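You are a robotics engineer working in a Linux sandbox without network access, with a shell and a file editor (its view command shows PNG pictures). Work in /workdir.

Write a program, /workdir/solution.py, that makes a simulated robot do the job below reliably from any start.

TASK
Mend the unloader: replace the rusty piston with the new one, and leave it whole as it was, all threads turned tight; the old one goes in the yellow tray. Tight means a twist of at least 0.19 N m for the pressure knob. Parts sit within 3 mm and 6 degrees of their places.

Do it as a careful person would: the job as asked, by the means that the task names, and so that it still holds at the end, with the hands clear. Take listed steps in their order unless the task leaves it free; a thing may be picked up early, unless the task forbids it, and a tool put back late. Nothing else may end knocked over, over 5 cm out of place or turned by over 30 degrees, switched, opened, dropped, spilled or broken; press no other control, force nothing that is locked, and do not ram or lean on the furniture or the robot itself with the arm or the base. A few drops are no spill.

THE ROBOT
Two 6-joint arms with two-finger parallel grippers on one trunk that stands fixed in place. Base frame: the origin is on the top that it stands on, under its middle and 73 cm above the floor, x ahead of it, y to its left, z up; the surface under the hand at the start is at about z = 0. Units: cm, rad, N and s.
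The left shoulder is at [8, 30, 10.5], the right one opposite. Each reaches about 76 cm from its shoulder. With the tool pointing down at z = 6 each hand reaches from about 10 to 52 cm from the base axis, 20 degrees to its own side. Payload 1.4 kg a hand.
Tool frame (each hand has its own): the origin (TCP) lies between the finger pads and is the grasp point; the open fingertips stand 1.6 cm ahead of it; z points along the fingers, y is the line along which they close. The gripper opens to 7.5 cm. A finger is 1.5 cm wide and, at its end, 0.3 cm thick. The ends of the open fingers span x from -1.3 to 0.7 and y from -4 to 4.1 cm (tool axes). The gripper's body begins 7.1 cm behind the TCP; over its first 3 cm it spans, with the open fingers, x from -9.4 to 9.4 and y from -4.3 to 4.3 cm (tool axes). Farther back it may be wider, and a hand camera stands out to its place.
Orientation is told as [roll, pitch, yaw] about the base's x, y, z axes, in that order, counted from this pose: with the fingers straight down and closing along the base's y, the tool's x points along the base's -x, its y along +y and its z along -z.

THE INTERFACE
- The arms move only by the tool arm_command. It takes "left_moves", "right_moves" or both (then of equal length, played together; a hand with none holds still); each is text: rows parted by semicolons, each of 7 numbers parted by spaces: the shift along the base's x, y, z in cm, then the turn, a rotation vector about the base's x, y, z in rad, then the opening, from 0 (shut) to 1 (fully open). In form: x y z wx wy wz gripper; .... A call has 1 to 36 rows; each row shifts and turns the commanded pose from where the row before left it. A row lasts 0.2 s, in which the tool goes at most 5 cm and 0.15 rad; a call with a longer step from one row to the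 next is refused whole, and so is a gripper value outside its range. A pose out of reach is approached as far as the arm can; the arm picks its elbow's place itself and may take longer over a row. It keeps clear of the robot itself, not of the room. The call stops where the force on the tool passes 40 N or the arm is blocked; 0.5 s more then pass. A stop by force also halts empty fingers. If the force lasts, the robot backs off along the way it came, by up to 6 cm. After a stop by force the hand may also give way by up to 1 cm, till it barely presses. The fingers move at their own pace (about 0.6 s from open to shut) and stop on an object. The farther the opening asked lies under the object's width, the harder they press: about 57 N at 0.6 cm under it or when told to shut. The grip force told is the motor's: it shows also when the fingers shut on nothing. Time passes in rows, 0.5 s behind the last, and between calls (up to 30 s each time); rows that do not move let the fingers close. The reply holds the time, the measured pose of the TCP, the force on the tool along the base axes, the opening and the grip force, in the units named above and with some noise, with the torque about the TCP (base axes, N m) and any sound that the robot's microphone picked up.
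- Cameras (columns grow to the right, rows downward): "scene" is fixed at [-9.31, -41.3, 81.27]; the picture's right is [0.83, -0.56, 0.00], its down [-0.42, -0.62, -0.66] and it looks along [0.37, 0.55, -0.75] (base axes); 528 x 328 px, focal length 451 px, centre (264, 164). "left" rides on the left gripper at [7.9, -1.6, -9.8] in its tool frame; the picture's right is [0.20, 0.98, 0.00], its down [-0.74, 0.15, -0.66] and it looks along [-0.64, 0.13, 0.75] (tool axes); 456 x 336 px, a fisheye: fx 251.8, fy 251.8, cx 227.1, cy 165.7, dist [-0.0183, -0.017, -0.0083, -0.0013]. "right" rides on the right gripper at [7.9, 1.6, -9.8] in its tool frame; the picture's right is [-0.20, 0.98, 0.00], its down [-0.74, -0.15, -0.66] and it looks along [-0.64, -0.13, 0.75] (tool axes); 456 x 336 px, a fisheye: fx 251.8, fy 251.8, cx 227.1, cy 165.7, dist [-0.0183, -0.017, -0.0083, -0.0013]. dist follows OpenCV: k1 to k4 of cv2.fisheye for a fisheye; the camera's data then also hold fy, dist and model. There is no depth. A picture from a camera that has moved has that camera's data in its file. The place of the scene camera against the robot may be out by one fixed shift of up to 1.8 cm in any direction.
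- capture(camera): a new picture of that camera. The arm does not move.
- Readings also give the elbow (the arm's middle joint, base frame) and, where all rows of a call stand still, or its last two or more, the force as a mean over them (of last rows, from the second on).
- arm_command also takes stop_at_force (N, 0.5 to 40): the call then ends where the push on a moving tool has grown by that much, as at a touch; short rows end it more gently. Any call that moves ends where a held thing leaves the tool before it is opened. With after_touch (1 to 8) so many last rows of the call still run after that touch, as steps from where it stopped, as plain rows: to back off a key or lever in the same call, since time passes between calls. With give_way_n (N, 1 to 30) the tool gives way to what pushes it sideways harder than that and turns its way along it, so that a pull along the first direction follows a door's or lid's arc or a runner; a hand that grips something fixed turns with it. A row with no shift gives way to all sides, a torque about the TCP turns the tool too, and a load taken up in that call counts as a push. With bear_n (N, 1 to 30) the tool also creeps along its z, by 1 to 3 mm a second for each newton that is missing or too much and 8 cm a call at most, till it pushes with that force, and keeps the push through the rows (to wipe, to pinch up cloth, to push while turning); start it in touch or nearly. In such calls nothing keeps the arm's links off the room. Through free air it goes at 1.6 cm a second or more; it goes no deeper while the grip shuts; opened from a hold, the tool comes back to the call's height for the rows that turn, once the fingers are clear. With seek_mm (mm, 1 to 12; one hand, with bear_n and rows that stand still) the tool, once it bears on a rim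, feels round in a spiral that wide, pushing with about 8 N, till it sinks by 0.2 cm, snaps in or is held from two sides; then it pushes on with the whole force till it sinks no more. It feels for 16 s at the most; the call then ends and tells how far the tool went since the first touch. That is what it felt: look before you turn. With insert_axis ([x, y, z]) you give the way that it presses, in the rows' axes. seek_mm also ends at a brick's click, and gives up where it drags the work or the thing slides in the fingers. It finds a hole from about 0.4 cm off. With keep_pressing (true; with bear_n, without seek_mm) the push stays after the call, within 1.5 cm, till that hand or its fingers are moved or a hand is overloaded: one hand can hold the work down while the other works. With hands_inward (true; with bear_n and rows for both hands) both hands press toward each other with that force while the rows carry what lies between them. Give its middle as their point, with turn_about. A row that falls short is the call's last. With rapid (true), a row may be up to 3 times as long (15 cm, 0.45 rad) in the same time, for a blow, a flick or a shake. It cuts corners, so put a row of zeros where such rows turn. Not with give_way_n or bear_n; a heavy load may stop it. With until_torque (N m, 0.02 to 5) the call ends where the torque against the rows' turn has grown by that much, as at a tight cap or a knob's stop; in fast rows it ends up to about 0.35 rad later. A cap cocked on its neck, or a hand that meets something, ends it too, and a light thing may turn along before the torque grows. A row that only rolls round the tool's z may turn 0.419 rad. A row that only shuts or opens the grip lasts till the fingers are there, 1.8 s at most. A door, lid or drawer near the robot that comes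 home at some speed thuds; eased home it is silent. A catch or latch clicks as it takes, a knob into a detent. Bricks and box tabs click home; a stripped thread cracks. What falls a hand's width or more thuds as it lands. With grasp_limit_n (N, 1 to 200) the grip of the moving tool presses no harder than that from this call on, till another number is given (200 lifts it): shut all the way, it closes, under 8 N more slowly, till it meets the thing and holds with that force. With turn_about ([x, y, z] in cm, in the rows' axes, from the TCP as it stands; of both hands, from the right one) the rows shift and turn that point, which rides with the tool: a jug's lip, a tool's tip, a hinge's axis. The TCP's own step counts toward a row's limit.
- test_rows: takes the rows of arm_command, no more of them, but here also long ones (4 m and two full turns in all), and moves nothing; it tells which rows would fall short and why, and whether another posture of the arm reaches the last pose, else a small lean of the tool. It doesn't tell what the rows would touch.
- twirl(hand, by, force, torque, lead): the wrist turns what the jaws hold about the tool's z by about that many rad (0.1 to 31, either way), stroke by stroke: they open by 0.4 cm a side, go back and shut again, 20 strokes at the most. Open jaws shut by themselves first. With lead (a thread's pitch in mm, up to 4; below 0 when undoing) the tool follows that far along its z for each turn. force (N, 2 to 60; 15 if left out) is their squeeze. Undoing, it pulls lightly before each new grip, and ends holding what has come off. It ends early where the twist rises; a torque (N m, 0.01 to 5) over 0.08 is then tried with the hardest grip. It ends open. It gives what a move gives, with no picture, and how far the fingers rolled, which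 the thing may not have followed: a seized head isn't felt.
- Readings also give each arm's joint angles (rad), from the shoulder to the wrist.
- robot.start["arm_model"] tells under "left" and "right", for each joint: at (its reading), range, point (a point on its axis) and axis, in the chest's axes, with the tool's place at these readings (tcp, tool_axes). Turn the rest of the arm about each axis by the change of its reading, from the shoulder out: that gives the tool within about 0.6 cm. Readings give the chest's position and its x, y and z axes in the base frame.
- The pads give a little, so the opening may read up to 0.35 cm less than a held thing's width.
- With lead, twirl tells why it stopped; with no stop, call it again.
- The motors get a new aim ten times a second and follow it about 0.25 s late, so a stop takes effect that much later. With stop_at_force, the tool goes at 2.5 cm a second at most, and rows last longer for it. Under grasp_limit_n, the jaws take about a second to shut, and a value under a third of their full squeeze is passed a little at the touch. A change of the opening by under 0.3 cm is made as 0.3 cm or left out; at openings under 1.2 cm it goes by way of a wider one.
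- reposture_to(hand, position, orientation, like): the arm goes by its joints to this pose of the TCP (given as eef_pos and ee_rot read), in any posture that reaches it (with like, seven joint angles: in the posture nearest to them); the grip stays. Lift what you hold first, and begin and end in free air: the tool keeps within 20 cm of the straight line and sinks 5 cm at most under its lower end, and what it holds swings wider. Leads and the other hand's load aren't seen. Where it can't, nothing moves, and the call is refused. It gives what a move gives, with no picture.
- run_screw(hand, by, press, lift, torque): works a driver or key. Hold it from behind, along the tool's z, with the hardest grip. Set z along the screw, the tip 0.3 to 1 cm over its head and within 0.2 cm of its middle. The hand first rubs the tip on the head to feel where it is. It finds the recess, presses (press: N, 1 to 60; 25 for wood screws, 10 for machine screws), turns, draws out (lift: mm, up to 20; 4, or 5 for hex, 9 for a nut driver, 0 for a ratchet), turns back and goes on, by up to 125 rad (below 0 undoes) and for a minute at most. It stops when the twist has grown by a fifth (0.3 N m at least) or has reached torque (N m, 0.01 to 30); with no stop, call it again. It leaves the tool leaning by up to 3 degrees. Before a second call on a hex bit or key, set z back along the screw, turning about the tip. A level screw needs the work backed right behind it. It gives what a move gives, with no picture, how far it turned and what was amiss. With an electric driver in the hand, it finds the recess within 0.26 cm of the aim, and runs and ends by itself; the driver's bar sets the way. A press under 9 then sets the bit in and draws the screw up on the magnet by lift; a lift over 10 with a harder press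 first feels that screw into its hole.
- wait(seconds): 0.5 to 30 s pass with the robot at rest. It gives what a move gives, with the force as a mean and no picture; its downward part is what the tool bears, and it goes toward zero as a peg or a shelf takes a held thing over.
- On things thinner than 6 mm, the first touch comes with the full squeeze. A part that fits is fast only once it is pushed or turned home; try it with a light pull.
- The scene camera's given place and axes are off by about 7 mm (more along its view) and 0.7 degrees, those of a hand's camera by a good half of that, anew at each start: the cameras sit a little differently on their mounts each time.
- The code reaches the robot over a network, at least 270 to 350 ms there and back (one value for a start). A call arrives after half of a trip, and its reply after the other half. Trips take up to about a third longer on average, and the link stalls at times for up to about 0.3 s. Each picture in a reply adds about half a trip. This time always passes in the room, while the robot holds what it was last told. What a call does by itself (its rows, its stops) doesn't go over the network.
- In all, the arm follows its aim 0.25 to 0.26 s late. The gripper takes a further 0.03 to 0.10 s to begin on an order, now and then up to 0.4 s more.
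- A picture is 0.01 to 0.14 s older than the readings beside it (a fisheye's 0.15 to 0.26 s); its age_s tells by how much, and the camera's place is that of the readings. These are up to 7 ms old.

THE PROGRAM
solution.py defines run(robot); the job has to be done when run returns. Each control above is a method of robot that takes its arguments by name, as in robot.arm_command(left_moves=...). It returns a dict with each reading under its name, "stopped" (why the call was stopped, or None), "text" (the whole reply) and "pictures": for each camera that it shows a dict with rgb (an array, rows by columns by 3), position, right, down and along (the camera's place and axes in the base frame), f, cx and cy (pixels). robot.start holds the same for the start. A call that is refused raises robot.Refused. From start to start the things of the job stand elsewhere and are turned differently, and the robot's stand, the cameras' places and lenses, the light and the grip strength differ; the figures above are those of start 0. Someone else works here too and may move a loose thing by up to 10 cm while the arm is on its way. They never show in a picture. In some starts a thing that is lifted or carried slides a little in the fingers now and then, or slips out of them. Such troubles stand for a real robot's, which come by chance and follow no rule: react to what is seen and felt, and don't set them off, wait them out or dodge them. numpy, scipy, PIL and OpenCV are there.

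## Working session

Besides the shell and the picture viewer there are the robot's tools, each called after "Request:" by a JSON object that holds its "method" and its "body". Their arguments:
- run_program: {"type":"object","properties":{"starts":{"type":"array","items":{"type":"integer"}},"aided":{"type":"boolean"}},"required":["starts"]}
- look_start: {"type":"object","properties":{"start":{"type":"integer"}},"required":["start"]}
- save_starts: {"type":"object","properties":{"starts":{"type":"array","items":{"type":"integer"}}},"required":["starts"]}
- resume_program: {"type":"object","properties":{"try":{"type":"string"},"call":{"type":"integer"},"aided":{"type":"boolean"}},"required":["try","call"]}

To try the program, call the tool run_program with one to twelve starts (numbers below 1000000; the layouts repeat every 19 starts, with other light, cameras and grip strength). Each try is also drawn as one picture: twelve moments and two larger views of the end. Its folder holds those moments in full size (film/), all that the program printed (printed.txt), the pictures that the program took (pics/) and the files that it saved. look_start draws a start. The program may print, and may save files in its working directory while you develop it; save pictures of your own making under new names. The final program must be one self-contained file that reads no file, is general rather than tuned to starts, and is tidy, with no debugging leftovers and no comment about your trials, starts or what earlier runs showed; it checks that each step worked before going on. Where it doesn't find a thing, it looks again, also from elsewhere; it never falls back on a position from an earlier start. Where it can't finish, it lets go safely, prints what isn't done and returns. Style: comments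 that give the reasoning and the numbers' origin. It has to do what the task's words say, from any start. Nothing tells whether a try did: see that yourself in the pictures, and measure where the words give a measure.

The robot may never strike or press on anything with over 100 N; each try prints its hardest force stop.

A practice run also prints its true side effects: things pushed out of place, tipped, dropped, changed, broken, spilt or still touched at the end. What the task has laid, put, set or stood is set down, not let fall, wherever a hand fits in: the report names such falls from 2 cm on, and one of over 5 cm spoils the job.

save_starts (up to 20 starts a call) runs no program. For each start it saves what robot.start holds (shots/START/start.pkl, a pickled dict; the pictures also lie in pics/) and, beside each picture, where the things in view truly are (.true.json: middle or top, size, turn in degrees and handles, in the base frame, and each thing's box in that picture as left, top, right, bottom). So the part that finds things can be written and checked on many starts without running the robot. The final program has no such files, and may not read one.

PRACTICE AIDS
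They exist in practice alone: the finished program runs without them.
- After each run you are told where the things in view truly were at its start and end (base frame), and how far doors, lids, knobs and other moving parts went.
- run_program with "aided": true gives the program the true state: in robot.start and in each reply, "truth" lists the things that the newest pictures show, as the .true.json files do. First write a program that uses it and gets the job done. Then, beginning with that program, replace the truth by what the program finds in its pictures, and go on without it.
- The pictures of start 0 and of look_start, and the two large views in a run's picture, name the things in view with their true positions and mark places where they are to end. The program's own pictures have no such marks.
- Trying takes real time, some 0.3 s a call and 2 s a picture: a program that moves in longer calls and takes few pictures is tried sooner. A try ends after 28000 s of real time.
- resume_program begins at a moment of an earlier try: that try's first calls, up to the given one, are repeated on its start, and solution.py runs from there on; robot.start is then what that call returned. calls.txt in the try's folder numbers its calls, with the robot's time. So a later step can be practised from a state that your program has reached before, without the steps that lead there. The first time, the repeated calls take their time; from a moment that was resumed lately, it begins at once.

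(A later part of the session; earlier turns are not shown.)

```bash
cd /workdir && cat src/50_bench.py src/55_plan.py
```

```text
# ---------------------------------------------------------------------------- the bench

LEAFLET_SLOPE = 0.42  # how far its face leans back for each cm of height, at the least
OWN_HALF_WIDTH = 25.0  # the tape lines lie so far from the valve; beyond them is other work
NEIGHBOUR_HEIGHT, NEIGHBOUR_LEAFLETS = 7.5, 18.0  # its tallest thing; its leaflets' x from the valve
TRUNK = Solid(((6.0, 0.0, 10.0), (3.5, 10.0, 90.0)), np.zeros(3), UP)
ARM_FEET = [Solid(((4.0, 0.0, 12.0),), foot, UP) for foot in grid([6.0], [30.0, -30.0])]
ARM_PLATE_HALF = (3.7, 10.2)

PLAIN = 1.45  # so many times a part's least contrast is more than anything else on the bench has
IN_VALVE = 0.4  # the contrast from which a part counts as seen in the valve

Tray = namedtuple("Tray", "centre yaw")
Edge = namedtuple("Edge", "point normal")  # the leaflet's foot; the normal points into it
Likeness = namedtuple("Likeness", "contrast sharpness solid")


def box_distance(points, centre, yaw, half, top):
    local = (points - at(centre, 0.0)) @ turn(yaw * UP)
    out = np.concatenate([abs(local[..., :2]) - half, local[..., 2:] - top], -1)
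    return length(np.maximum(out, 0)) + np.minimum(out.max(-1), 0)


class Bench:
    """What stands on the bench, as far as it has been seen."""

    def __init__(self, valve, parts):
        self.valve, self.parts, self.tray = valve, parts, None
        # Until it is seen, the leaflet counts as standing as near as leaves room to work.
        self.leaflet = Edge(valve.foot + 7.0 * X, X)

    def solids(self, without=None):
        return self.valve.solids() + [part.solid for part in self.parts
                                      if part.solid is not None and part is not without]

    def room(self, places):
        """How far places lie inside this job's part of the bench."""
        level = places * [1, 1, 0]
        gaps = [box_distance(level, column.foot, 0.0, ARM_PLATE_HALF, 9.0) for column in ARM_FEET]
        return np.min(gaps + [(self.leaflet.point - places) @ self.leaflet.normal, places[..., 0] - 2.0,
                              OWN_HALF_WIDTH + 2.0 - abs(places[..., 1] - self.valve.foot[1]),
                              TRUNK.distance(level + 5 * UP)], 0)

    def to_tray(self, points):
        """How far points lie outside the tray's outline, as seen from above (below 0: inside)."""
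        if self.tray is None:
            return np.full(points.shape[:-1], np.inf)
        return box_distance(points, *self.tray, TRAY_HALF, 100.0)

    def to_tray_wall(self, points):
        """The wall slopes in by about 0.6 cm."""
        return np.maximum(abs(self.to_tray(points) + 0.3) - 0.3, points[..., 2] - TRAY_RIM)

    def to_plate(self, points):
        return box_distance(points, self.valve.foot, self.valve.yaw, PLATE_HALF, 1.0)

    def floor(self, places):
        """The points on which things stand at these places."""
        level = places * [1, 1, 0]
        return level + np.where(self.to_tray(level) < 0, TRAY_FLOOR, 0.0)[..., None] * UP

    def clearance(self, points, without=None):
        """The least distance from the points to anything but the bench top."""
        inside = OWN_HALF_WIDTH + 1.0 - abs(points[:, 1] - self.valve.foot[1])
        leaflet = LEAFLET_SLOPE * points[:, 2] + np.where(
            inside > 0, (self.leaflet.point - points) @ self.leaflet.normal,
            self.valve.foot[0] + NEIGHBOUR_LEAFLETS - points[:, 0])
        neighbours = np.maximum(inside, points[:, 2] - NEIGHBOUR_HEIGHT)
        gaps = [solid.distance(points) for solid in self.solids(without) + [TRUNK, *ARM_FEET]]
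        return np.min(gaps + [0.9 * leaflet, neighbours, self.to_tray_wall(points), self.to_plate(points)])

    def places(self, step):
        """A grid over this job's part of the bench."""
        places = self.valve.foot + grid(span(36.0, step), span(OWN_HALF_WIDTH, step))
        return places[self.room(places) > 0]

    def colour(self, view):
        """Scale the view's layers to the bench top, where enough of it shows."""
        places = self.places(1.5)
        places = places[(self.to_tray(places) > 1) & (self.to_plate(places) > 1)]
        balance(view, places[view.sees(places, self.solids())])
        return view


def balance(view, places):
    if len(places) > 20:
        columns, rows = view.project(places).astype(int).T
        view.set_colours(np.median(view.rgb[rows, columns], 0))


def find_leaflet(views, bench):
    """The straight line beyond the valve where grey bench turns into white paper, or None."""
    best, best_score = None, 12.0
    for yaw in span(0.24, 0.03):
        normal = heading(yaw)
        feet = bench.valve.foot + np.arange(5.0, 28.0, 0.2)[:, None] * X
        points = feet[:, None] + span(15.0, 1.0)[:, None] * np.cross(UP, normal)
        scores = np.zeros(len(feet))
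        for view in views:
            before, beyond = (view.value(BRIGHT, points + gap * normal) for gap in (-0.6, 0.5))
            paper = (before < 1.35) & (view.value(YELLOW, points + 0.5 * normal) < 0.45 * beyond)
            scores += (np.clip((beyond - before) / 0.4, -1, 1) * paper * view.sees(points)).sum(1)
        if scores.max() > best_score:
            best, best_score = Edge(feet[np.argmax(scores)], normal), scores.max()
    return best


def find_tray(views, bench):
    """The rectangle of the tray's size that covers the most yellow and the least bare bench."""
    step = 0.4
    xs, ys = np.arange(0.0, 60.0, step), bench.valve.foot[1] + span(OWN_HALF_WIDTH + 6, step)
    # At half its height the tray's near and far side overhang its outline alike.
    points = grid(xs, ys, [TRAY_RIM / 2]).reshape(len(xs), len(ys), 3)
    votes = np.zeros(points.shape[:2])
    for view in views:
        bright, yellowness, redness = (view.value(layer, points) for layer in (BRIGHT, YELLOW, RED))
        yellow = (yellowness > 0.55 * bright) & (bright > 0.4) & (view.value(GREEN, points) > 0)
        bare = (abs(yellowness) + abs(redness) < 0.2) & (abs(bright - 1) < 0.35)
        votes += (1.0 * yellow - bare) * view.sees(points, bench.solids()) * (bench.room(points) > -3)
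    votes = np.clip(votes, -1, 1).astype(np.float32)
    # The tape lines and the valve's brass cannot fill a third of the rectangle.
    best, best_score = None, 0.35
    window = grid(span(9.2, step), span(9.2, step))
    for yaw in np.arange(0, np.pi, 0.07):
        shape = box_distance(window, np.zeros(3), yaw, np.add(TRAY_HALF, 0.3), 1.0) < 0
        shape = shape.reshape(round(np.sqrt(len(window))), -1) / shape.sum()
        scores = cv2.filter2D(votes, -1, shape, borderType=cv2.BORDER_CONSTANT)
        if scores.max() > best_score:
            best, best_score = Tray(at(points.reshape(-1, 3)[np.argmax(scores)], 0.0), yaw), scores.max()
    if best is not None and bench.tray is not None:
        # Where only a part of it shows, the known place is the better one as long as it fits.
        if votes[box_distance(points, *bench.tray, np.add(TRAY_HALF, 0.3), 9.0) < 0].mean() > best_score - 0.05:
            return bench.tray
    return best


def free_pixels(view, bench, part, solids):
    """A mask of the pixels that show neither the hand nor another known thing."""
    columns, rows = (np.arange(1.0, size, 3.0) for size in view.size)
    places, over = (view.on_level(grid(columns, rows)[:, :2], z) for z in (0.0, TRAY_RIM))
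    free = (view.sees(places, bench.solids(without=part) + [TRUNK, *ARM_FEET, *solids], margin=0.4)
            & (bench.room(places) > 0.4) & (bench.to_plate(places) > 0.4))
    tray_floor = np.maximum(bench.to_tray(places), bench.to_tray(over)) < -1.0
    free, tray_floor = (cv2.resize(np.float32(mask.reshape(len(columns), -1).T), tuple(view.size),
                                   interpolation=cv2.INTER_NEAREST) for mask in (free, tray_floor))
    if part.layer == STEEL:  # any edge counts for steel, so those of the tray's rim, tape and brass must go
        yellow = np.uint8(view.layers[YELLOW] > 0.4 * view.layers[BRIGHT] + 0.1)
        free *= 1 - cv2.dilate(cv2.erode(yellow, np.ones((2, 2))), np.ones((7, 7))) * (1 - tray_floor)
    return free


def colours_agree(view, part, solid):
    """Whether a match has the part's tint, and a red disc at its near end just if the part has one there."""
    inside = (solid.skin() + solid.middle) / 2
    tint, green = (np.median(view.value(layer, inside) / (view.value(BRIGHT, inside) + 0.02))
                   for layer in (BLUE, GREEN))
    # The tray's shaded wall has the tint of rust, but its green is over 0.3 and that of rust under -0.4.
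    if abs(np.clip(tint, -0.7, 0.7) - part.tint) > 0.35 or green > part.greenest:
        return False
    side = np.sign((view.eye - solid.middle) @ solid.axis)
    end = solid.middle + side * part.height / 2 * solid.axis
    shows = side * unit(view.eye - end) @ solid.axis > 0.25 and view.sees(end[None])[0]
    if not shows or RED not in [layer for _, _, layer in part.marks]:
        return True
    return is_red(*(view.value(layer, end) for layer in (RED, GREEN, BRIGHT))) == (side > 0)


def resting(part, tilt, yaw, place):
    """The part as it stands or lies on a point, with its middle over it."""
    solid = part.about(place, np.cos(tilt) * UP + np.sin(tilt) * heading(yaw))
    return part.placed(solid.foot + solid.extent(-UP) * UP, solid.axis)


def matches(view, part, bench, near, radius, attitudes, free):
    """The part's best contrast and Solid for each attitude and each tile of the bench round a place."""
    tiles = near + grid(*[3.0 * span(np.ceil(radius / 3.0 - 0.5), 1.0)] * 2)
    for tile in bench.floor(tiles[(apart(tiles, near) < radius + 1.0) & (bench.room(tiles) > -1.0)]):
        pixel = length(tile - view.eye) / view.focal[0]  # its width in cm there
        if pixel > 0.14 or not view.sees(tile + grid([-1, 1], [-1, 1], [0.0, part.height])).any():
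            continue
        shifts = grid(*[span(1.5, 1.8 * pixel)] * 2)
        for tilt, yaw in attitudes:
            solid = resting(part, tilt, yaw, tile)
            outline = part_outline(part, solid, view.eye, step=0.3)
            pixels, normals = view.edges(outline)
            # Within a tile each point moves in the picture along a nearly straight line.
            slopes = np.array([view.project(outline.points + way / 2) - view.project(outline.points - way / 2)
                               for way in (X, Y)])
            scores = contrast(view, outline, pixels + np.tensordot(shifts[:, :2], slopes, 1), normals, 1.3, free)
            if scores.max() > 0.6 * part.sure:
                yield scores.max(), part.placed(solid.foot + shifts[np.argmax(scores)], solid.axis)


def find_part(view, part, bench, near, radius, fallen=True, likely=UP, solids=()):
    """The part on the bench within a radius of a place: its contrast and its Solid (or None).

    With fallen it may also lie or stand on its head. Any but the likely axis counts a little less.
    """
    free, likenesses = free_pixels(view, bench, part, solids), []
    for tilt in (0.0, *part.tilts)[:None if fallen else 1]:
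        yaws = np.arange(28) * np.pi / 14 if tilt % np.pi else [0.0]
        found = sorted(matches(view, part, bench, near, radius, [(tilt, yaw) for yaw in yaws], free),
                       key=lambda match: -match[0])
        for solid in islice((solid for _, solid in found if colours_agree(view, part, solid)), 5):
            yaw_doubt = 0.15 if tilt % np.pi else 1e-3
            solid = fit_part(view, part, solid, [0.3, 0.3, 0.15, 1e-3, 1e-3, yaw_doubt], reaches=(3, 2, 2))
            if part.reversible and solid.axis @ likely < -0.5:
                solid = part.about(solid.middle, -solid.axis)
            outline = part_outline(part, solid, view.eye)
            score = contrast_in_place(view, outline, free)
            if part.band and tilt:
                # Shadows have edges too, but no green ring. The ring looks alike from both ends,
                # so the steel has to tell where the stem lies.
                ring, steel = (contrast_in_place(view, kept(outline, outline.layers == layer), free)
                               for layer in (GREEN, STEEL))
                score = (score + steel) / 2 * min(2 * ring, 1.0)
            weight = 1.0 if solid.axis @ likely > 0.95 else 0.95
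            if weight * score > part.sure:
                shape = part_outline(replace(part, glints=()), solid, view.eye)  # alike for every tilt
                likenesses.append(Likeness(weight * score, weight * sharpness(view, shape, free), solid))
    if not likenesses:
        return part.sure, None
    # The contrast tells where the part is. How it lies there shows better in how exactly the edges fit.
    best = max(likenesses, key=lambda likeness: likeness.contrast)
    rivals = [likeness for likeness in likenesses
              if likeness.contrast > 0.7 * best.contrast and apart(likeness.solid.middle, best.solid.middle) < 2.5]
    return best.contrast, max(rivals, key=lambda likeness: likeness.sharpness).solid


def find_in_valve(view, part, bench, solids=()):
    """The part where it sits in the valve, or on top of what is in there: its contrast and Solid."""
    solids, foot = bench.solids(without=part) + list(solids), bench.valve.foot
    best = 0.0, None
    for z in np.arange(part.seat - 0.8, part.clear + 0.3, 0.2):
        solid = part.placed(at(foot, z))
        outline = part_outline(part, solid, view.eye)
        outline = kept(outline, view.sees(outline.points, solids, margin=-0.1))
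        if len(outline.points) < 15:
            continue
        play = np.clip(0.3 * (z - part.seat), 0.08, 0.6)  # the higher it is, the less it is guided
        outline, shift = shifted_onto_edges(view, outline, grid(*[span(play, 0.08)] * 2), 1.3)
        score = contrast_in_place(view, outline) * (1 - 0.3 * length(shift))
        if score > best[0]:
            best = score, part.placed(solid.foot + shift)
    return best


def find_load(view, part, solid, tool_axes):
    """A held part as the picture shows it. It stays square to the pads, but may have slid down."""
    def fitted(start, doubt):
        fit = fit_part(view, part, start, [0.2, 0.03, doubt, 0.003, 0.01, 0.003], tool_axes, reaches=(5, 3, 2, 1.5))
        return sharpness(view, visible(view, part_outline(part, fit, view.eye), ())), fit

    # Along the sight line a shift hardly shows, so the search runs along the way down only.
    outline = visible(view, part_outline(part, solid, view.eye), ())
    if len(outline.points) < 10:
        return solid
    _, shift = shifted_onto_edges(view, outline, np.arange(-0.6 * part.height, 1.2, 0.08)[:, None] * UP, 1.3)
    firm, slid = fitted(solid, 0.1), fitted(part.placed(solid.foot + shift, solid.axis), 0.2)
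    return slid[1] if slid[0] > 1.1 * firm[0] else firm[1]


def sharpness(view, outline, free=None):
    """How strong the edges are that lie right on an outline. With a mask, only free pixels count."""
    pixels, normals = view.edges(outline)
    offsets, strength = strongest_edges(view, outline.layers, pixels, normals, 2)
    counts = None if free is None else cv2.remap(free, np.float32(pixels[None]), None, cv2.INTER_NEAREST)[0]
    return np.average(np.tanh(np.maximum(strength, 0) / 0.1) / (1 + (offsets / 0.7) ** 2), weights=counts)


# ----------------------------------------------------------------------------- planning

SPINS = span(1.8, 0.15)  # the wrist rolls 2.06 either way
LEANS = (0.3, 0.5, 0.7, -0.3, -0.45, -0.57)  # beyond these the camera or the heels are lower than the fingertips
SKEWS = (0.4, -0.4, 0.8, -0.8, np.pi / 2)  # the shutting fingers turn a part square, or take it by its ends

MARGIN = 0.4  # the room that a hand leaves to other things: about the error of their places

# The way that the hand points, its pitch, how far from the part's foot it pinches, how far it is
# open before it shuts, and the room that it needs.
Grasp = namedtuple("Grasp", "arm yaw pitch pinch opening margin")


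def raised(arm, pose, height):
    """The pose moved up or down till the lowest point of hand and load is at a height."""
    return lifted(pose, height - arm.skin(pose)[:, 2].min())


def route(bench, arm, goal):
    """Up, across and down to the goal, as low as is clear of everything; or None."""
    here, opening = arm.pose(), max(arm.opening, arm.grip)
    lowest = max(raised(arm, pose, TRANSIT).point[2] for pose in (here, goal))
    # A leaning hand's wrist may come too near the trunk, and a hand far out too near the leaflet.
    for bow, (margin, slide) in product((0.0, 6.0, -6.0), ((1.2, arm.slide), (0.3, arm.slide), (0.3, 0.0))):
        for height in np.arange(max(lowest, min(here.point[2], goal.point[2])), 24.0, 1.0):
            up, over = (lifted(pose, max(height - pose.point[2], 0.0)) for pose in (here, goal))
            probes = arm.path(up, over, step=1.0, bow=bow)
            if probes is None:
                break
            if all(arm.skin(pose, opening)[:, 2].min() > TRANSIT - 0.5
                   and bench.clearance(arm.skin(pose, opening, slide)) > margin for pose in probes[1:] or probes):
                legs = [arm.path(here, up, step=1.5), arm.path(up, over, bow=bow), arm.path(over, goal, step=1.5)]
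                # A row of standstill at each corner keeps the lagging arm from cutting it.
                return None if None in legs else [pose for leg in legs for pose in leg + leg[-1:]]
    return None


def merit(bench, arm, pose, part, opening, rise=1.0, margin=MARGIN):
    """How good a pose is for taking or leaving a part; None if the hand does not reach it,
    does not fit there or cannot rise from it."""
    above = arm.leaned(lifted(pose, rise), 0.25) if arm.slack(pose) > 0.03 else None
    if above is None:
        return None
    position, axes = arm.tool_at(pose)
    # The camera's line of sight to the fingers must be free as well.
    sight = np.linspace(0.45, 1.0, 8)[:, None] * arm.mount[0]
    in_valve = apart(pose.point, bench.valve.foot) < 1.0
    points = [hand_points(opening), sight]
    if not in_valve:  # nothing else may get between the fingers, such as the tray's wall
        points += [swept_points(part.width, opening)] + ([] if arm.load is None else [arm.load.skin()])
    gap = bench.clearance(position + np.vstack(points) @ axes.T, without=part)
    if in_valve:
        gap = min(gap, 0.2)  # the fingertips come that near its neck at any spin
    elif gap < margin:
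        return None
    return (min(gap, 2.0) - 12 * length(above.tilt - pose.tilt) - length(pose.tilt)
            - 0.15 * abs(pose.spin - arm.pose().spin) - 0.1 * abs(pose.spin))


def ranked(bench, arm, poses, part, openings, **needs):
    """The numbers of the poses that have a merit, the best first. One opening may stand for all."""
    merits = {n: merit(bench, arm, pose, part, opening, **needs)
              for n, (pose, opening) in enumerate(zip(poses, np.broadcast_to(openings, len(poses)))) if pose}
    return sorted((n for n in merits if merits[n] is not None), key=lambda n: -merits[n])


def best_pose(bench, arm, poses, part, openings, **needs):
    """The number of the best pose that will do and that the robot permits, or None."""
    return next((n for n in ranked(bench, arm, poses, part, openings, **needs) if arm.permits(poses[n])), None)


def grasp_pose(grasp, part, solid):
    """The empty hand's pose round a part on the bench; None if the fingers cannot get low enough."""
    closing = heading(grasp.yaw + np.pi / 2)
    point, tilt = solid.foot + part.hold * UP, -grasp.pitch * closing
    if solid.tilt > 0.1 or grasp.pitch:
        pinch, floor = solid.foot + grasp.pinch * solid.axis, solid.middle[2] - solid.extent(-UP)
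        point = pinch - (pinch - solid.middle) @ closing * closing + 0.6 * turn(tilt) @ UP
        point[2] = max(point[2], floor + least_height(grasp.pitch))
        if point[2] - finger_depth(grasp.pitch) > pinch[2] - 0.35:
            return None
    return Pose(point, wrapped(grasp.yaw - grasp.arm.bearing(point)), tilt)


def best_grasp(bench, arm, part, solid, pitches, skews, most_tilt=np.inf, pinch=None, margin=MARGIN):
    """An arm's best grasp at one of the pitches, or None.

    The fingers close across a lying part, or askew to that. The hand must be able to
    set the part down again with less than the most tilt.
    """
    bare = copy(arm)
    bare.empty()
    yaws = arm.bearing(solid.middle) + SPINS
    if abs(solid.axis[2]) < 0.99:
        yaws = direction(solid.axis) + np.r_[skews, np.add(skews, np.pi)]
    for spare in (SPARE, SPARE / 2, SPARE / 4):
        grasps, poses = [], []
        for yaw, pitch in product(yaws, pitches):
            half_width = max(solid.extent(heading(yaw + side)) for side in (np.pi / 2, -np.pi / 2))
            grasp = Grasp(arm, yaw, pitch, pinch or part.pinch, 2 * (half_width + spare), margin)
            pose = grasp_pose(grasp, part, solid)
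            if (pose is not None and grasp.opening < FULL_OPENING
                    and landing(part, solid.in_axes(*bare.tool_at(pose)))[1] < most_tilt):
                grasps.append(grasp)
                poses.append(pose)
        if (n := best_pose(bench, bare, poses, part, [grasp.opening for grasp in grasps], margin=margin)) is not None:
            return grasps[n]
    return None


def plan_grasp(bench, arms, part, solid, direct=False):
    """The grasp that best helps to get a part upright into the first of the arms, or None.

    A standing part is taken from above: by that arm, or by the other to pass it on; beyond
    their reach, with a lean. A fallen one is taken with a lean towards its top, so that the
    opposite lean stands it up; failing that in any way, to lay it down at a better spot.
    With direct, only the first of these ways counts.
    """
    level = [0.0]
    if solid.tilt < 0.1:
        ways, arms = [(level, level, 0.1), (LEANS, level, 0.1)], arms[:1] if direct else arms
    else:
        ways = [(LEANS, level, solid.tilt - 0.3), *product((level, LEANS), (level, SKEWS))]
        arms = sorted(arms, key=lambda arm: apart(arm.base, solid.middle))
    return next(filter(None, (best_grasp(bench, arm, part, solid, *way)
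                              for way in ways[:1 if direct else None] for arm in arms)), None)


def tight_grasp(bench, arms, part):
    """The last resort: any grasp at all, even near the part's foot, even one that brushes what is near."""
    pitches, skews = np.arange(min(LEANS), max(LEANS), 0.09), np.arange(0.0, np.pi, 0.2)
    for margin, pinch, arm in product((MARGIN, 0.0), (part.pinch, 0.6), arms):
        if grasp := best_grasp(bench, arm, part, part.solid, pitches, skews, pinch=pinch, margin=margin):
            return grasp
    raise Failed(f"no hand can get at the {part.name}")


def landed(arm, part, pose):
    """The Solid that the load will be when it has been let go at a pose."""
    return resting(part, landing(part, arm.load)[1], direction(arm.tool_at(pose)[1] @ arm.load.axis), pose.point)


def parking_pose(bench, arm, part, arms):
    """Where to set the load down: clear of all else, near the valve, and fit for the next grasp."""
    lies = landing(part, arm.load)[1] % np.pi > 0
    spots = bench.places(3.0 if lies else 1.5)
    gaps = [bench.room(spots) - 4.5, bench.to_tray(spots) - 3.0, bench.to_plate(spots) - 3.5,
            apart(spots, bench.valve.foot) - 8.0]
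    # Over a fallen part a hand will have to lean, which takes up some 12 cm.
    gap = np.min(gaps + [apart(spots, other.solid.middle) - (5.0 if other.solid.tilt < 0.1 else 12.0)
                         for other in bench.parts if other.solid], 0)
    # An arm works best from 20 to 38 cm from its foot.
    strain = sum(np.maximum(abs(apart(spots, user.base) - 29.0) - 9.0, 0) for user in {arm, arms[0]})
    order = np.argsort(0.2 * apart(spots, bench.valve.foot) + 0.25 * strain - np.minimum(gap, 6.0 if lies else 2.5))
    # It may come to rest a cm off and, if it lies, a little askew; at best the next grasp allows for that.
    misses = [(0 * X, 0.0), (X, 0.2), (-X, -0.2), (Y, -0.2), (-Y, 0.2)]
    for allowed, spot in product((misses, misses[:1], []), spots[order[gap[order] > 0]][:60]):
        poses = [Pose(spot, spin) for spin in SPINS]
        for n in ranked(bench, arm, poses, part, part.opening):
            solids = (landed(arm, part, Pose(spot + shift, SPINS[n] + skew)) for shift, skew in allowed)
            if all(plan_grasp(bench, arms, part, solid, direct=True) for solid in solids):
                if arm.permits(poses[n]):
                    return poses[n]
            elif not lies:  # another spin would leave it just the same
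                break
    return None


def tray_pose(bench, arm, part):
    """Where to set the load down in the tray, as near its middle as the arm reaches; or None."""
    offsets = grid(span(2.0, 1.0), span(3.5, 1.75), [TRAY_FLOOR]) @ turn(bench.tray.yaw * UP).T
    for lean, offset in product((0.0, 0.3), offsets[np.argsort(length(offsets))]):
        poses = [arm.leaned(Pose(bench.tray.centre + offset, spin), lean) for spin in SPINS]
        if (n := best_pose(bench, arm, poses, part, part.opening)) is not None:
            return poses[n]
    return None


def viewpoints(bench, arms, places):
    """Poses from which a hand's camera looks over the bench: arm, pose and which places show well."""
    for arm, place, spin in product(arms, bench.places(6.0), (0.0, 1.3, -1.3)):
        pose = arm.leaned(Pose(at(place, 12.0), spin), 0.6) if NEAR_FOOT < apart(place, arm.base) < 50 else None
        if pose is not None and bench.clearance(arm.skin(pose, FULL_OPENING)) > 1.5:
            view = arm.view_from(pose)
            # At 28 cm a pixel is 1.1 mm, a tenth of the piston's stem.
            yield arm, pose, view.sees(places + UP, bench.solids(), 1.0) & (length(places - view.eye) < 28)
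```

```bash
cd /workdir && sed -n 1,330p src/60_job.py
```

```text
# ------------------------------------------------------------------------------ the job

TIGHT = 0.5  # N m read at the wrist: the 0.19 asked for, plus the joint's friction, plus margin


class Job:
    def __init__(self, robot):
        self.robot = robot
        left, right = self.arms = Arm(robot, "left"), Arm(robot, "right")
        left.other, right.other = right, left
        self.knob, self.spring, self.guide, self.old, self.new = self.parts = make_parts()
        self.bench = None
        self.main = None  # the arm that does all work in the valve
        self.losses = 0  # how often a part has gone missing since the last good grasp
        self.beneath = {self.guide: self.new, self.spring: self.guide, self.knob: self.spring}
        self.steps = ([(part, "bench") for part in (self.knob, self.spring, self.guide)] + [(self.old, "tray")]
                      + [(part, "valve") for part in (self.new, self.guide, self.spring, self.knob)])

    @property
    def out(self):
        return next((arm for arm in self.arms if arm.out), None)

    def nearest(self, place):
        """Both arms, the one nearer to a place first."""
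        return sorted(self.arms, key=lambda arm: apart(arm.base, place))

    def mend(self):
        self.survey()
        while self.steps:
            self.bring(*self.steps[0])
            self.steps.pop(0)

    def bring(self, part, goal):
        """Get a part to the bench, the tray or the valve, or just to the side. What is held
        awkwardly, or by the wrong hand, is set down on the way and taken anew."""
        beneath = self.beneath.get(part) if goal == "valve" else None
        for tries in range(20):
            if goal == "bench" == part.place:
                return
            arms = self.nearest(self.bench.tray.centre) if goal == "tray" else [self.main, self.main.other]
            if goal == "tray" and self.in_tray(part) and not plan_grasp(self.bench, arms, part, part.solid, True):
                return  # it has fallen in by itself, where the fingers hardly fit
            try:
                if part.place == "valve":
                    self.take_from_valve(part)
                elif part.place == "bench":
                    grasp = plan_grasp(self.bench, arms, part, part.solid)
                    if grasp is None and goal != "side" and self.make_room(part):
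                        continue
                    grasp = grasp or tight_grasp(self.bench, arms, part)
                    # Each look puts things a mm or two elsewhere, which must not undo plan after plan.
                    leeway = min(0.15 + 0.05 * tries, 0.6)
                    if not self.take_from_bench(grasp._replace(margin=grasp.margin - leeway), part):
                        continue
                if goal == "tray" and self.scrap(self.out, part):
                    return
                if goal == "valve" and self.insert(self.out, part, beneath):
                    return
                if part.place == "hand":
                    self.park(self.out, part, arms)
                if goal == "side":
                    return
                if beneath and beneath.solid is None and not self.restore(beneath):
                    beneath = None  # it is there, and only does not show from over the valve
            except Blocked as trouble:
                print(f"Planning anew: {trouble}.")
            except Lost as loss:
                how, where = loss.args
                print(f"The {part.name} {how}.")
                self.recover(part, at(where, 0.0))
        raise Failed(f"the {part.name} does not get to the {goal}")

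    def restore(self, part):
        """Seek a part that no longer shows in the valve, and fit it again. True if it had come out."""
        self.recover(part, self.bench.valve.foot)
        gone = part.place == "bench"
        self.bring(part, "valve")
        return gone

    def withdraw(self):
        """Set down whatever a hand still holds, and get the hands clear."""
        arm, troubles = self.out, (Failed, Lost, self.robot.Refused)
        if arm is None:
            return
        if arm.load is not None:
            part = next(part for part in self.parts if part.place == "hand")
            with suppress(*troubles):
                if apart(arm.pose().point, self.bench.valve.foot) > 1.0:
                    self.park(arm, part, [arm])
            with suppress(*troubles):
                if arm.load is not None:
                    self.press_down(arm, arm.pose(), -0.8)
                    self.let_go(arm, part, "bench")
        with suppress(*troubles):
            self.rest(arm)

    # --- getting about

    def rest(self, arm):
        """Fold an arm up in front of its own shoulder, out of the other one's way."""
        pose = Pose(at(arm.base + [15.0, 3.0 * np.sign(arm.base[1]), 0.0], 16.0), 0.0)
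        if arm.out:
            self.travel(arm, pose)
            arm.out = False
        else:
            self.straight(arm, pose, 3.5)

    def travel(self, arm, goal):
        if arm.other.out:
            self.rest(arm.other)
        arm.out = True
        arm.trim *= 0.5  # most of it was friction, which the next move changes
        poses = route(self.bench, arm, goal)
        if poses is None or not arm.follow(poses):
            arm.barred.append(goal)
            raise Blocked(f"the {arm.side} hand has no clear way to {np.round(goal.point, 1)}")

    def gets_to(self, arm, goal):
        """Travel to a pose that the job can do without. True if the hand is there."""
        with suppress(Blocked):
            if route(self.bench, arm, goal) is not None and arm.permits(goal):
                self.travel(arm, goal)
                return True
        return False

    def straight(self, arm, goal, step=1.0):
        """A slow move along a line that the caller knows to be free. False if it falls short."""
        poses = arm.path(arm.pose(), goal, step)
        if poses is None:
            raise Blocked(f"the {arm.side} hand cannot reach {np.round(goal.point, 1)}")
        return arm.follow(poses)

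    def descend(self, arm, goal):
        """Straight down to a pose, if the robot lets the hand go there."""
        if not self.straight(arm, goal):
            arm.barred.append(goal)
            raise Blocked(f"the {arm.side} hand does not get down to {np.round(goal.point, 1)}")

    def rise(self, arm, height):
        """Straight up, till the lowest point of hand and load is at a height."""
        goal = raised(arm, arm.pose(), height)
        if goal.point[2] > arm.pose().point[2]:
            self.straight(arm, goal)

    def valve_spin(self, arm, part, point):
        """The best spin for lifting a part out of the valve or lowering it in."""
        poses = [Pose(point, spin) for spin in SPINS]
        if (n := best_pose(self.bench, arm, poses, part, part.opening, rise=part.clear - part.seat + 0.6)) is None:
            raise Failed("the valve is out of reach")
        return poses[n].spin

    # --- looking

    def coloured(self, view):
        if self.bench is not None:
            return self.bench.colour(view)
        places = grid(np.arange(10.0, 36.0), span(20.0, 1.0))
        balance(view, places[view.sees(places)])
        return view

    def look(self, arm):
        return self.coloured(arm.look())

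    def scene(self):
        return self.coloured(View(self.robot.capture(camera="scene")["pictures"]["scene"]))

    def survey(self):
        """Find the valve, calibrate both arms on it, and find the leaflet, the tray and the new piston."""
        scenes = [self.scene()]
        for arm in self.arms:
            arm.grip = FULL_OPENING
            self.rest(arm)
        scenes.insert(0, self.scene())
        for valve in filter(None, (find_valve(view, self.knob) for view in chain(scenes, self.glances()))):
            self.start_from(valve)
            first, second = self.nearest(valve.foot)
            looks = self.calibrate(first)
            if first.calibrated:
                break
            self.rest(first)
            first.uncalibrate()
            self.bench = None
        else:
            raise Failed("the valve is nowhere to be seen")
        valve = first.rebase(valve)
        self.start_from(valve)
        views = [arm.placed(view, arm.tool(read)) for arm, view, read in looks + self.calibrate(second)]
        self.main = next(arm for arm in self.nearest(valve.foot) if arm.calibrated)
        scenes = [view for view in scenes if anchor_on_knob(view, valve)]
        self.bench.leaflet = find_leaflet(views + scenes, self.bench) or self.bench.leaflet
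        self.locate_tray(views + scenes, valve.foot)
        sightings = [find_part(view, self.new, self.bench, at(view.eye, 0.0), 35.0, fallen=False) for view in views]
        if not self.locate(self.new, valve.foot, max(sightings, key=lambda sighting: sighting[0])):
            raise Failed("the new piston is nowhere to be seen")

    def start_from(self, valve):
        """Take a valve, with its parts in it and its knob on, as the middle of the bench."""
        self.bench = Bench(valve, self.parts)
        for part in (self.spring, self.guide, self.old):
            part.solid = part.placed(at(valve.foot, part.seat))
        self.knob.solid = self.knob.placed(at(valve.foot, KNOB_SEAT))

    def glances(self):
        """Pictures of the bench's middle from each hand, taken high over all that stands there."""
        for (x, y, spin), arm in product(((18.0, 14.0, 0.0), (20.0, 8.0, 0.8), (22.0, 12.0, -0.6)), self.arms):
            side = np.sign(arm.base[1])
            self.straight(arm, Pose(np.array([x, side * y, 16.0]), side * spin), 3.5)
            view = self.look(arm)
            self.rest(arm)
            yield view

    def calibrate(self, arm):
        """Look at the valve from all round and fit the arm's model to what it shows.

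        Gives the looks: the arm, each picture, and the tool's pose as it was read.
        """
        valve, solids, looks = self.bench.valve, self.bench.solids(), []
        # The first look is from well clear, as the valve's place may be 3 cm off until then.
        for swing, back, height in ((0.0, 9.0, 16.0), (0.8, 7.0, 13.8), (1.6, 2.5, 13.8), (0.0, 1.0, 13.8),
                                    (-1.6, 2.5, 13.8), (-0.8, 7.0, 13.8)):
            yaw = arm.bearing(valve.foot) + swing
            point = at(valve.foot - back * heading(yaw), height)
            pose = arm.leaned(Pose(point, yaw - arm.bearing(point)), 0.5 if looks else 0.8)
            if pose is None or self.bench.clearance(arm.skin(pose)) < 1.2 or not self.gets_to(arm, pose):
                continue
            view = self.look(arm)
            looks.append((arm, view, arm.read))
            # In the mean of the pictures the fingers stay sharp and all else blurs.
            mean = copy(view)
            mean.rgb = np.mean([view.rgb for _, view, _ in looks], 0)
            arm.mount = measure_mount(self.coloured(mean), arm.told_mount) or arm.mount
            if anchor_on_knob(arm.placed(view, arm.tool()), valve) and swing_onto_plate(view, valve, solids):
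                information = sight_valve(view, valve, solids, (1.0, 0.1), with_disc=True)
                if information is not None:
                    arm.note_sighting(view, information)
                    arm.calibrate(valve)
            if not (arm.sightings or arm.other.sightings):
                break  # it is not there, so the closer looks would be blind moves
        return looks

    def look_at_valve(self, arm):
        """Look, and take the arm's last bit of error here out by the valve's plate."""
        view = self.look(arm)
        solids = self.bench.solids() + ([] if arm.load is None else [arm.held()])
        eye, axes = view.eye, view.axes
        if sight_valve(view, self.bench.valve, solids, (0.2, 0.003)) is not None:
            top = at(self.bench.valve.foot, 7.0)
            arm.shift = arm.shift + top - (eye + axes @ view.axes.T @ (top - view.eye))
        return arm.placed(view, arm.tool())

    def measure_load(self, arm, part, view):
        if part is not self.old:  # nothing has to fit with that one, and its rust blurs its edges
            arm.hold(part, find_load(view, part, arm.held(), arm.tool()[1]).in_axes(*arm.tool()))

    def sweep(self, near):
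        """Pictures of the bench, first round a place; in the end each spot has been seen from two sides."""
        places = self.bench.places(2.0)
        worth = np.exp(-apart(places, near) / 10.0)
        options = list(viewpoints(self.bench, [arm for arm in self.arms if arm.load] or self.arms, places))
        for _ in range(min(len(options), 20)):
            gains = [worth @ shown * (1.0 if arm.out else 0.5) for arm, _, shown in options]
            arm, pose, shown = options.pop(np.argmax(gains))
            if arm.load is None:
                arm.grip = FULL_OPENING
            if self.gets_to(arm, pose):
                worth[shown] *= 0.1
                yield self.look(arm)

    def locate_tray(self, views, near):
        more = self.sweep(near)
        while (tray := find_tray(views, self.bench)) is None:
            views = views + [next(more, None)]
            if views[-1] is None:
                raise Failed("the yellow tray is nowhere to be seen")
        self.bench.tray = tray

    def locate(self, part, near, best=(0.0, None)):
        """Sweep the bench till a part shows plainly; else its best likeness has to do. Gives its contrast, or 0."""
        views = self.sweep(near)
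        while best[0] < PLAIN * part.sure and (view := next(views, None)):
            best = max(best, find_part(view, part, self.bench, at(view.eye, 0.0), 28.0), key=lambda found: found[0])
        part.solid = best[1]
        return 0.0 if part.solid is None else best[0]

    def recover(self, part, near):
        """Find a part that has slipped out of the fingers or is not where it was."""
        arm, foot = self.out, self.bench.valve.foot
        part.place, part.solid, self.losses = "bench", None, self.losses + 1
        arm.set_grip(max(part.opening, arm.opening))
        self.rise(arm, TRANSIT)
        # The hand goes on for some cm before a loss shows.
        maybe_in = apart(near, foot) < 9.0 and self.losses < 5
        solid = self.seek_in_valve(part) if maybe_in else None
        if solid is None and self.losses < 9 and (score := self.locate(part, near)):
            part.elusive = self.losses > 1 and score > PLAIN * part.sure and apart(part.solid.middle, near) < 1.5
            return
        if not maybe_in:
            raise Failed(f"the {part.name} is lost")
        # If it shows nowhere, the fingers will tell.
        cocked = solid is not None and solid.foot[2] > part.seat + 0.3
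        part.place, part.solid = "valve", solid if cocked else part.placed(at(foot, part.seat))

    def seek_in_valve(self, part):
        """The Solid of a lost part, if it shows in the valve or on top of it."""
        arm, foot = self.main, self.bench.valve.foot
        if part is self.old:  # rust hardly shows in the dark bore, so the fingers are to feel for it once
            return part.placed(at(foot, part.seat)) if self.losses == 1 else None
        part.solid = part.placed(at(foot, part.clear))  # the hand keeps clear of the highest that it can be
        there = self.gets_to(arm, Pose(at(foot, part.clear + part.height + FINGERTIP + 0.5), arm.pose().spin))
        part.solid = None
        score, solid = find_in_valve(self.look_at_valve(arm), part, self.bench) if there else (0.0, None)
        return solid if score > IN_VALVE else None

    def notice_changes(self, view, arm, part, place):
        """Someone may have moved the tray or another part to where the hand is about to go down."""
        self.bench.tray = find_tray([view], self.bench) or self.bench.tray
        for other in self.parts:
            if other.place == "bench" and other is not part and apart(other.solid.middle, place) < 17.0:
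                score, solid = find_part(view, other, self.bench, at(place, 0.0), 6.0, fallen=False,
                                         solids=[arm.held()] if arm.load else [])
                if score > PLAIN * other.sure and apart(solid.middle, other.solid.middle) > 2.0:
                    other.solid = solid

    def resight(self, view, part, radius):
        """Note where a part on the bench is now. True if that is about where it was thought to be."""
        known = part.solid
        doubt = 2.0 if known.tilt < 0.1 else 3.5  # a lying piston may have been taken head for tail
        score, solid = find_part(view, part, self.bench, at(known.middle, 0.0), doubt, likely=known.axis)
```

```bash
cd /workdir && sed -n 331,700p src/60_job.py
```

```text
        if score < PLAIN * part.sure and part.elusive:
            return True
        if score < PLAIN * part.sure and radius > doubt:
            score, farther = find_part(view, part, self.bench, at(known.middle, 0.0), radius, likely=known.axis)
            solid = farther if score > PLAIN * part.sure else solid
            if solid is None:
                raise Lost("is not where it was", known.middle)
        part.solid = solid or known
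        return apart(part.solid.middle, known.middle) < 1.2 and part.solid.axis @ known.axis > 0.95

    # --- taking

    def grasp(self, arm, part):
        """Shut the fingers on a part. The grip has to read its width; on a fallen part, any width."""
        opening = arm.grip
        if not arm.set_grip(0.0, part.width) and (part.solid.tilt < 0.1 or arm.opening < 0.8):
            arm.set_grip(opening)
            raise Lost("is not between the fingers", part.solid.middle)
        load = part.solid.in_axes(*arm.tool())
        # The fingers centre the part between them and square its side or its ends to their pads.
        by_its_ends = abs(arm.opening - part.height) < abs(arm.opening - part.width) and abs(load.axis[1]) > 0.3
        axis = load.axis * (Y if by_its_ends else [1, 0, 1])
        arm.hold(part, part.about(load.middle * [1, 0, 1], unit(axis)))
        part.place, part.solid, part.elusive, self.losses = "hand", None, False, 0

    def take_from_valve(self, part):
        """Lift a part till it hangs free over the valve."""
        arm, point = self.main, part.solid.foot + part.hold * UP
        pose = Pose(point, -1.7 if part is self.knob else self.valve_spin(arm, part, point))
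        arm.grip = part.opening
        self.travel(arm, raised(arm, pose, part.solid.foot[2] + part.height + 1.0))
        self.look_at_valve(arm)
        if part is self.knob:
            self.unscrew(arm)
        else:
            self.straight(arm, pose)
            arm.settle(pose, 0.1)
            self.look_at_valve(arm)
            arm.settle(pose, 0.1)
            self.grasp(arm, part)
        self.straight(arm, Pose(at(self.bench.valve.foot, part.clear + 0.8), arm.pose().spin), 0.5)
        self.measure_load(arm, part, self.look_at_valve(arm))

    def aim(self, grasp, part):
        """Look, and give the grasp's pose as it then is; None if it has to be planned anew."""
        view = self.look(grasp.arm)
        if not self.resight(view, part, 12.0):
            return None
        self.notice_changes(view, grasp.arm, part, part.solid.middle)
        pose = grasp_pose(grasp, part, part.solid)
        if pose and merit(self.bench, grasp.arm, pose, part, grasp.opening, margin=grasp.margin) is not None:
            return pose
        return None

    def take_from_bench(self, grasp, part):
        """Lift a part, with a look at each stage of the way down. False if the grasp has to be planned anew."""
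        arm, pose = grasp.arm, grasp_pose(grasp, part, part.solid)
        # With its camera's side low the hand looks along the bench, which tells no distances.
        sighted = grasp.pitch <= 0
        arm.grip = grasp.opening
        self.travel(arm, raised(arm, pose if sighted else Pose(pose.point, pose.spin), TRANSIT + 0.5))
        if not (pose := self.aim(grasp, part)):
            return False
        self.travel(arm, raised(arm, pose, part.solid.middle[2] + part.solid.extent(UP) + 1.0))
        if sighted and not (pose := self.aim(grasp, part)):
            return False
        # Round a fallen part the fingertips come close to the bench, so the last bit goes by touch.
        short = 0.6 if part.solid.tilt > 0.1 or grasp.pitch else 0.0
        self.descend(arm, lifted(pose, short))
        arm.settle(lifted(pose, short), 0.15)
        if sighted and not self.resight(self.look(arm), part, 2.0):
            return False
        pose = grasp_pose(grasp, part, part.solid) or pose
        arm.settle(lifted(pose, short), 0.12)
        if short:
            self.press_down(arm, lifted(pose, short), pose.point[2] + 0.1)
        self.grasp(arm, part)
        self.rise(arm, 2.5)
        self.measure_load(arm, part, self.look(arm))
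        return True

    def make_room(self, part):
        """Move the nearest other part away from one that no hand can get at. False if none is near."""
        others = [other for other in self.parts if other.place == "bench" and other is not part
                  and apart(other.solid.middle, part.solid.middle) < 7.0 and not self.in_tray(other)]
        if others:
            self.bring(min(others, key=lambda other: apart(other.solid.middle, part.solid.middle)), "side")
        return bool(others)

    # --- setting down

    def press_down(self, arm, pose, lowest, steer_above=-np.inf):
        """Go down from a pose in steps till something holds the tip up; gives the pose asked last.

        The arm is a spring of about 3.5 N a cm, so a step or two too many press with 2 N.
        """
        height = arm.pose().point[2]
        while height > lowest:
            pose = lifted(pose, -0.4)
            arm.follow([pose])
            height, before = arm.pose().point[2], height
            if before - height < 0.14 and height - pose.point[2] > 0.45:
                break
            if height > steer_above:
                arm.trim += 0.6 * arm.error(pose) * [1, 1, 0, 1, 1, 1]
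        return pose

    def relax(self, arm):
        """Take the strain off the arm, so that it does not spring when the fingers open."""
        pose = arm.pose()
        arm.trim *= 0.5
        arm.follow([lifted(pose, -0.1)])

    def let_go(self, arm, part, place):
        self.relax(arm)
        part.place, part.solid = place, arm.held()
        arm.empty()
        arm.set_grip(np.clip(arm.opening + SPARE, part.opening, FULL_OPENING))

    def set_down(self, arm, part, choose_pose):
        """Carry the load to where a function says, and set it down if that place still is good
        in a close picture. False if the function knows no place."""
        for _ in range(4):
            pose = choose_pose()
            if pose is None:
                break
            self.travel(arm, raised(arm, pose, TRANSIT))
            view, floor = self.look(arm), self.bench.floor(pose.point)[2]
            self.measure_load(arm, part, view)
            if floor > 0 and find_tray([view], self.bench) is None:
                self.locate_tray([view], pose.point)
                continue
            self.notice_changes(view, arm, part, pose.point)
            if self.bench.floor(pose.point)[2] != floor or merit(self.bench, arm, pose, part, part.opening) is None:
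                continue
            # A leaning hand looks down along its load, so that a slide hardly shows.
            above = lifted(pose, 0.8 + abs(arm.pitch))
            self.descend(arm, above)
            self.press_down(arm, above, floor - 0.8)
            solid = landed(arm, part, pose._replace(point=at(arm.pose().point, floor)))
            self.let_go(arm, part, "bench")
            part.solid = solid
            self.rise(arm, TRANSIT + 0.5)
            self.resight(self.look(arm), part, 2.0)
            return True
        return False

    def park(self, arm, part, arms):
        if not self.set_down(arm, part, lambda: parking_pose(self.bench, arm, part, arms)):
            raise Failed(f"there is no free spot for the {part.name}")

    def scrap(self, arm, part):
        """True if the part has been set down in the tray and is seen there."""
        return self.set_down(arm, part, lambda: tray_pose(self.bench, arm, part)) and self.in_tray(part)

    def in_tray(self, part):
        return part.place == "bench" and self.bench.to_tray(part.solid.middle) < -0.8

    # --- fitting

    def wiggle(self, arm, pose, radius):
        """Circle round a pose that presses lightly. True if the part sank."""
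        height = arm.pose().point[2]
        ring = radius * heading(np.linspace(0, 2.25 * np.pi, 10))
        arm.follow([pose._replace(point=pose.point + offset) for offset in ring] + [pose])
        return arm.pose().point[2] < height - 0.2

    def lower_in(self, arm, part, pose):
        """Lower a part that hangs over the valve. True if it came down to its seat."""
        for _ in range(4):
            pose = self.press_down(arm, pose, part.seat - 0.8, steer_above=part.entry - 0.2)
            near_seat = arm.pose().point[2] < part.seat + 0.22
            # Friction swallows some 1.5 mm of each circle.
            if not any(self.wiggle(arm, pose, radius) for radius in ((0.3,) if near_seat else (0.3, 0.45, 0.6))):
                break
        return abs(arm.pose().point[2] - part.seat) < 0.3

    def holds_squarely(self, arm, part):
        """In any other grasp the fingers would meet the valve before the part is seated."""
        return arm is self.main and -arm.load.axis[2] > np.cos(0.15) and arm.tip[2] > part.hold - 0.5

    def insert(self, arm, part, beneath):
        """Fit a part into the valve, over the one beneath. True if it sits, by touch and in the picture."""
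        if not self.holds_squarely(arm, part):
            return False
        foot = self.bench.valve.foot
        spin = 1.7 if part is self.knob else self.valve_spin(arm, part, at(foot, part.seat))
        # It comes in so high that it clears the valve even if it has slid on the way.
        self.travel(arm, Pose(at(foot, part.clear + 0.7 + arm.slide), spin))
        self.measure_load(arm, part, self.look_at_valve(arm))
        # The fits take in 2 mm of error. Should the aim itself be off, the later tries go that far aside.
        for place in foot + 0.2 * np.array([0 * X, 0 * X, X, -X, Y, -Y]):
            hover = Pose(at(place, part.clear + 0.7), spin)
            self.straight(arm, hover, 0.5)
            for _ in range(2):
                view = self.look_at_valve(arm)
                self.measure_load(arm, part, view)
                if not self.holds_squarely(arm, part):
                    return False
                missing = beneath and find_in_valve(view, beneath, self.bench, [arm.held()])[0] < IN_VALVE
                arm.settle(arm.leaned(hover, 0.5), 0.08)
            if missing:
                beneath.solid = None
                return False
            pose = Pose(at(place, part.entry + 0.7), spin)
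            if part.clear > part.entry + 1.0:
                self.straight(arm, pose, 0.4)
            else:
                pose = hover
            if self.lower_in(arm, part, pose):
                break
        else:
            self.straight(arm, hover, 0.5)
            return False
        if part is self.knob:
            home = self.screw_on(arm)
        else:
            self.let_go(arm, part, "valve")
            home, part.solid = True, part.placed(at(foot, part.seat))
        self.rise(arm, part.solid.foot[2] + part.height + 1.0)
        score, solid = find_in_valve(self.look_at_valve(arm), part, self.bench)
        if score > IN_VALVE and solid.foot[2] > part.solid.foot[2] + 0.35:
            home, part.solid = False, solid
        return home

    # --- the knob

    def stroke_range(self, arm):
        """The least and the most spin that the wrist allows round the knob."""
        point = at(self.bench.valve.foot, KNOB_SEAT + self.knob.hold + 1.0)
        spins = [spin for spin in span(2.2, 0.05) if arm.leaned(Pose(point, spin), 0.04) is not None]
        if not spins:
            raise Failed("the knob is out of reach")
        return spins[0] + 0.1, spins[-1] - 0.1

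    def grip_knob(self, arm, spin):
        """Swing the open hand round the knob and take hold of it."""
        pose = Pose(self.knob.solid.foot + self.knob.hold * UP, spin)
        arm.follow(arm.path(arm.pose(), pose, step=1.0, angle=0.3), rapid=True)
        arm.settle(pose, 0.15, tries=2)
        self.grasp(arm, self.knob)

    def free_knob(self, arm, height):
        """Let go of the knob, whose foot now is at this height."""
        self.knob.place, self.knob.solid = "valve", self.knob.placed(at(self.bench.valve.foot, height))
        arm.empty()
        arm.set_grip(FULL_OPENING)

    def comes_off(self, arm, pose):
        """Pull at the knob with about 3 N, which lifts it once it has left the thread."""
        before = arm.pose().point[2]
        arm.follow(arm.path(pose, lifted(pose, 0.9), step=0.45))
        return arm.pose().point[2] > before + 0.4

    def unscrew(self, arm):
        """Undo the knob stroke by stroke, till it comes up with the hand."""
        low, high = self.stroke_range(arm)
        for _ in range(14):
            height = self.knob.solid.foot[2]
            self.grip_knob(arm, low)
            start = arm.pose()
            # A knob that merely rests on the thread's start may bind when it is turned back.
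            if height > self.knob.seat - 0.05 and self.comes_off(arm, start):
                return
            rise = np.clip(self.knob.seat - height, 0, (high - low) / (2 * np.pi) * THREAD_PITCH)
            end = Pose(start.point + rise * UP, high)
            arm.follow(arm.path(start, end, angle=0.25), rapid=True)
            if self.comes_off(arm, end):
                return
            self.free_knob(arm, height + rise)
        raise Failed("the knob does not come off")

    def screw_on(self, arm):
        """Turn the held knob till it is tight, and let go. True if that took the whole thread."""
        low, high = self.stroke_range(arm)
        turned = 0.0
        for stroke in range(12):
            if stroke:
                self.grip_knob(arm, high)
            start = arm.pose()
            # It is pressed down lightly, so that the thread takes.
            pose, firm = lifted(start, -0.5), 0
            while pose.spin > low and firm < 2:
                # The wrist twists by 9 N m a rad, and the knob stiffens over its last 0.17 rad.
                # So near the thread's end the steps are shorter than that, and shorter still in it.
                free = THREAD_TURN - 1.0 - turned - (start.spin - pose.spin)
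                step = 0.025 if arm.twist > 0.17 else max(free, 0.13)
                end = pose._replace(spin=max(pose.spin - step, low))
                arm.follow([pose] + arm.path(pose, end, angle=0.25), rapid=True)
                pose, firm = end, firm + 1 if arm.twist > TIGHT else 0
            turned += start.spin - arm.pose().spin
            if firm == 2:
                print(f"The knob holds {arm.twist:.2f} N m after {turned / (2 * np.pi):.2f} turns.")
                self.relax(arm)
            self.free_knob(arm, max(self.knob.seat - turned / (2 * np.pi) * THREAD_PITCH, KNOB_SEAT))
            if firm == 2:
                return turned > THREAD_TURN - np.pi
        return False


def run(robot):
    job = Job(robot)
    try:
        job.mend()
        print("Done: the new piston is in the valve and the rusty one in the tray.")
    except (Failed, robot.Refused) as trouble:
        left = ", ".join(f"{part.name} to the {goal}" for part, goal in job.steps)
        print(f"Stopped: {trouble}. Not done: {left}.")
    job.withdraw()
```

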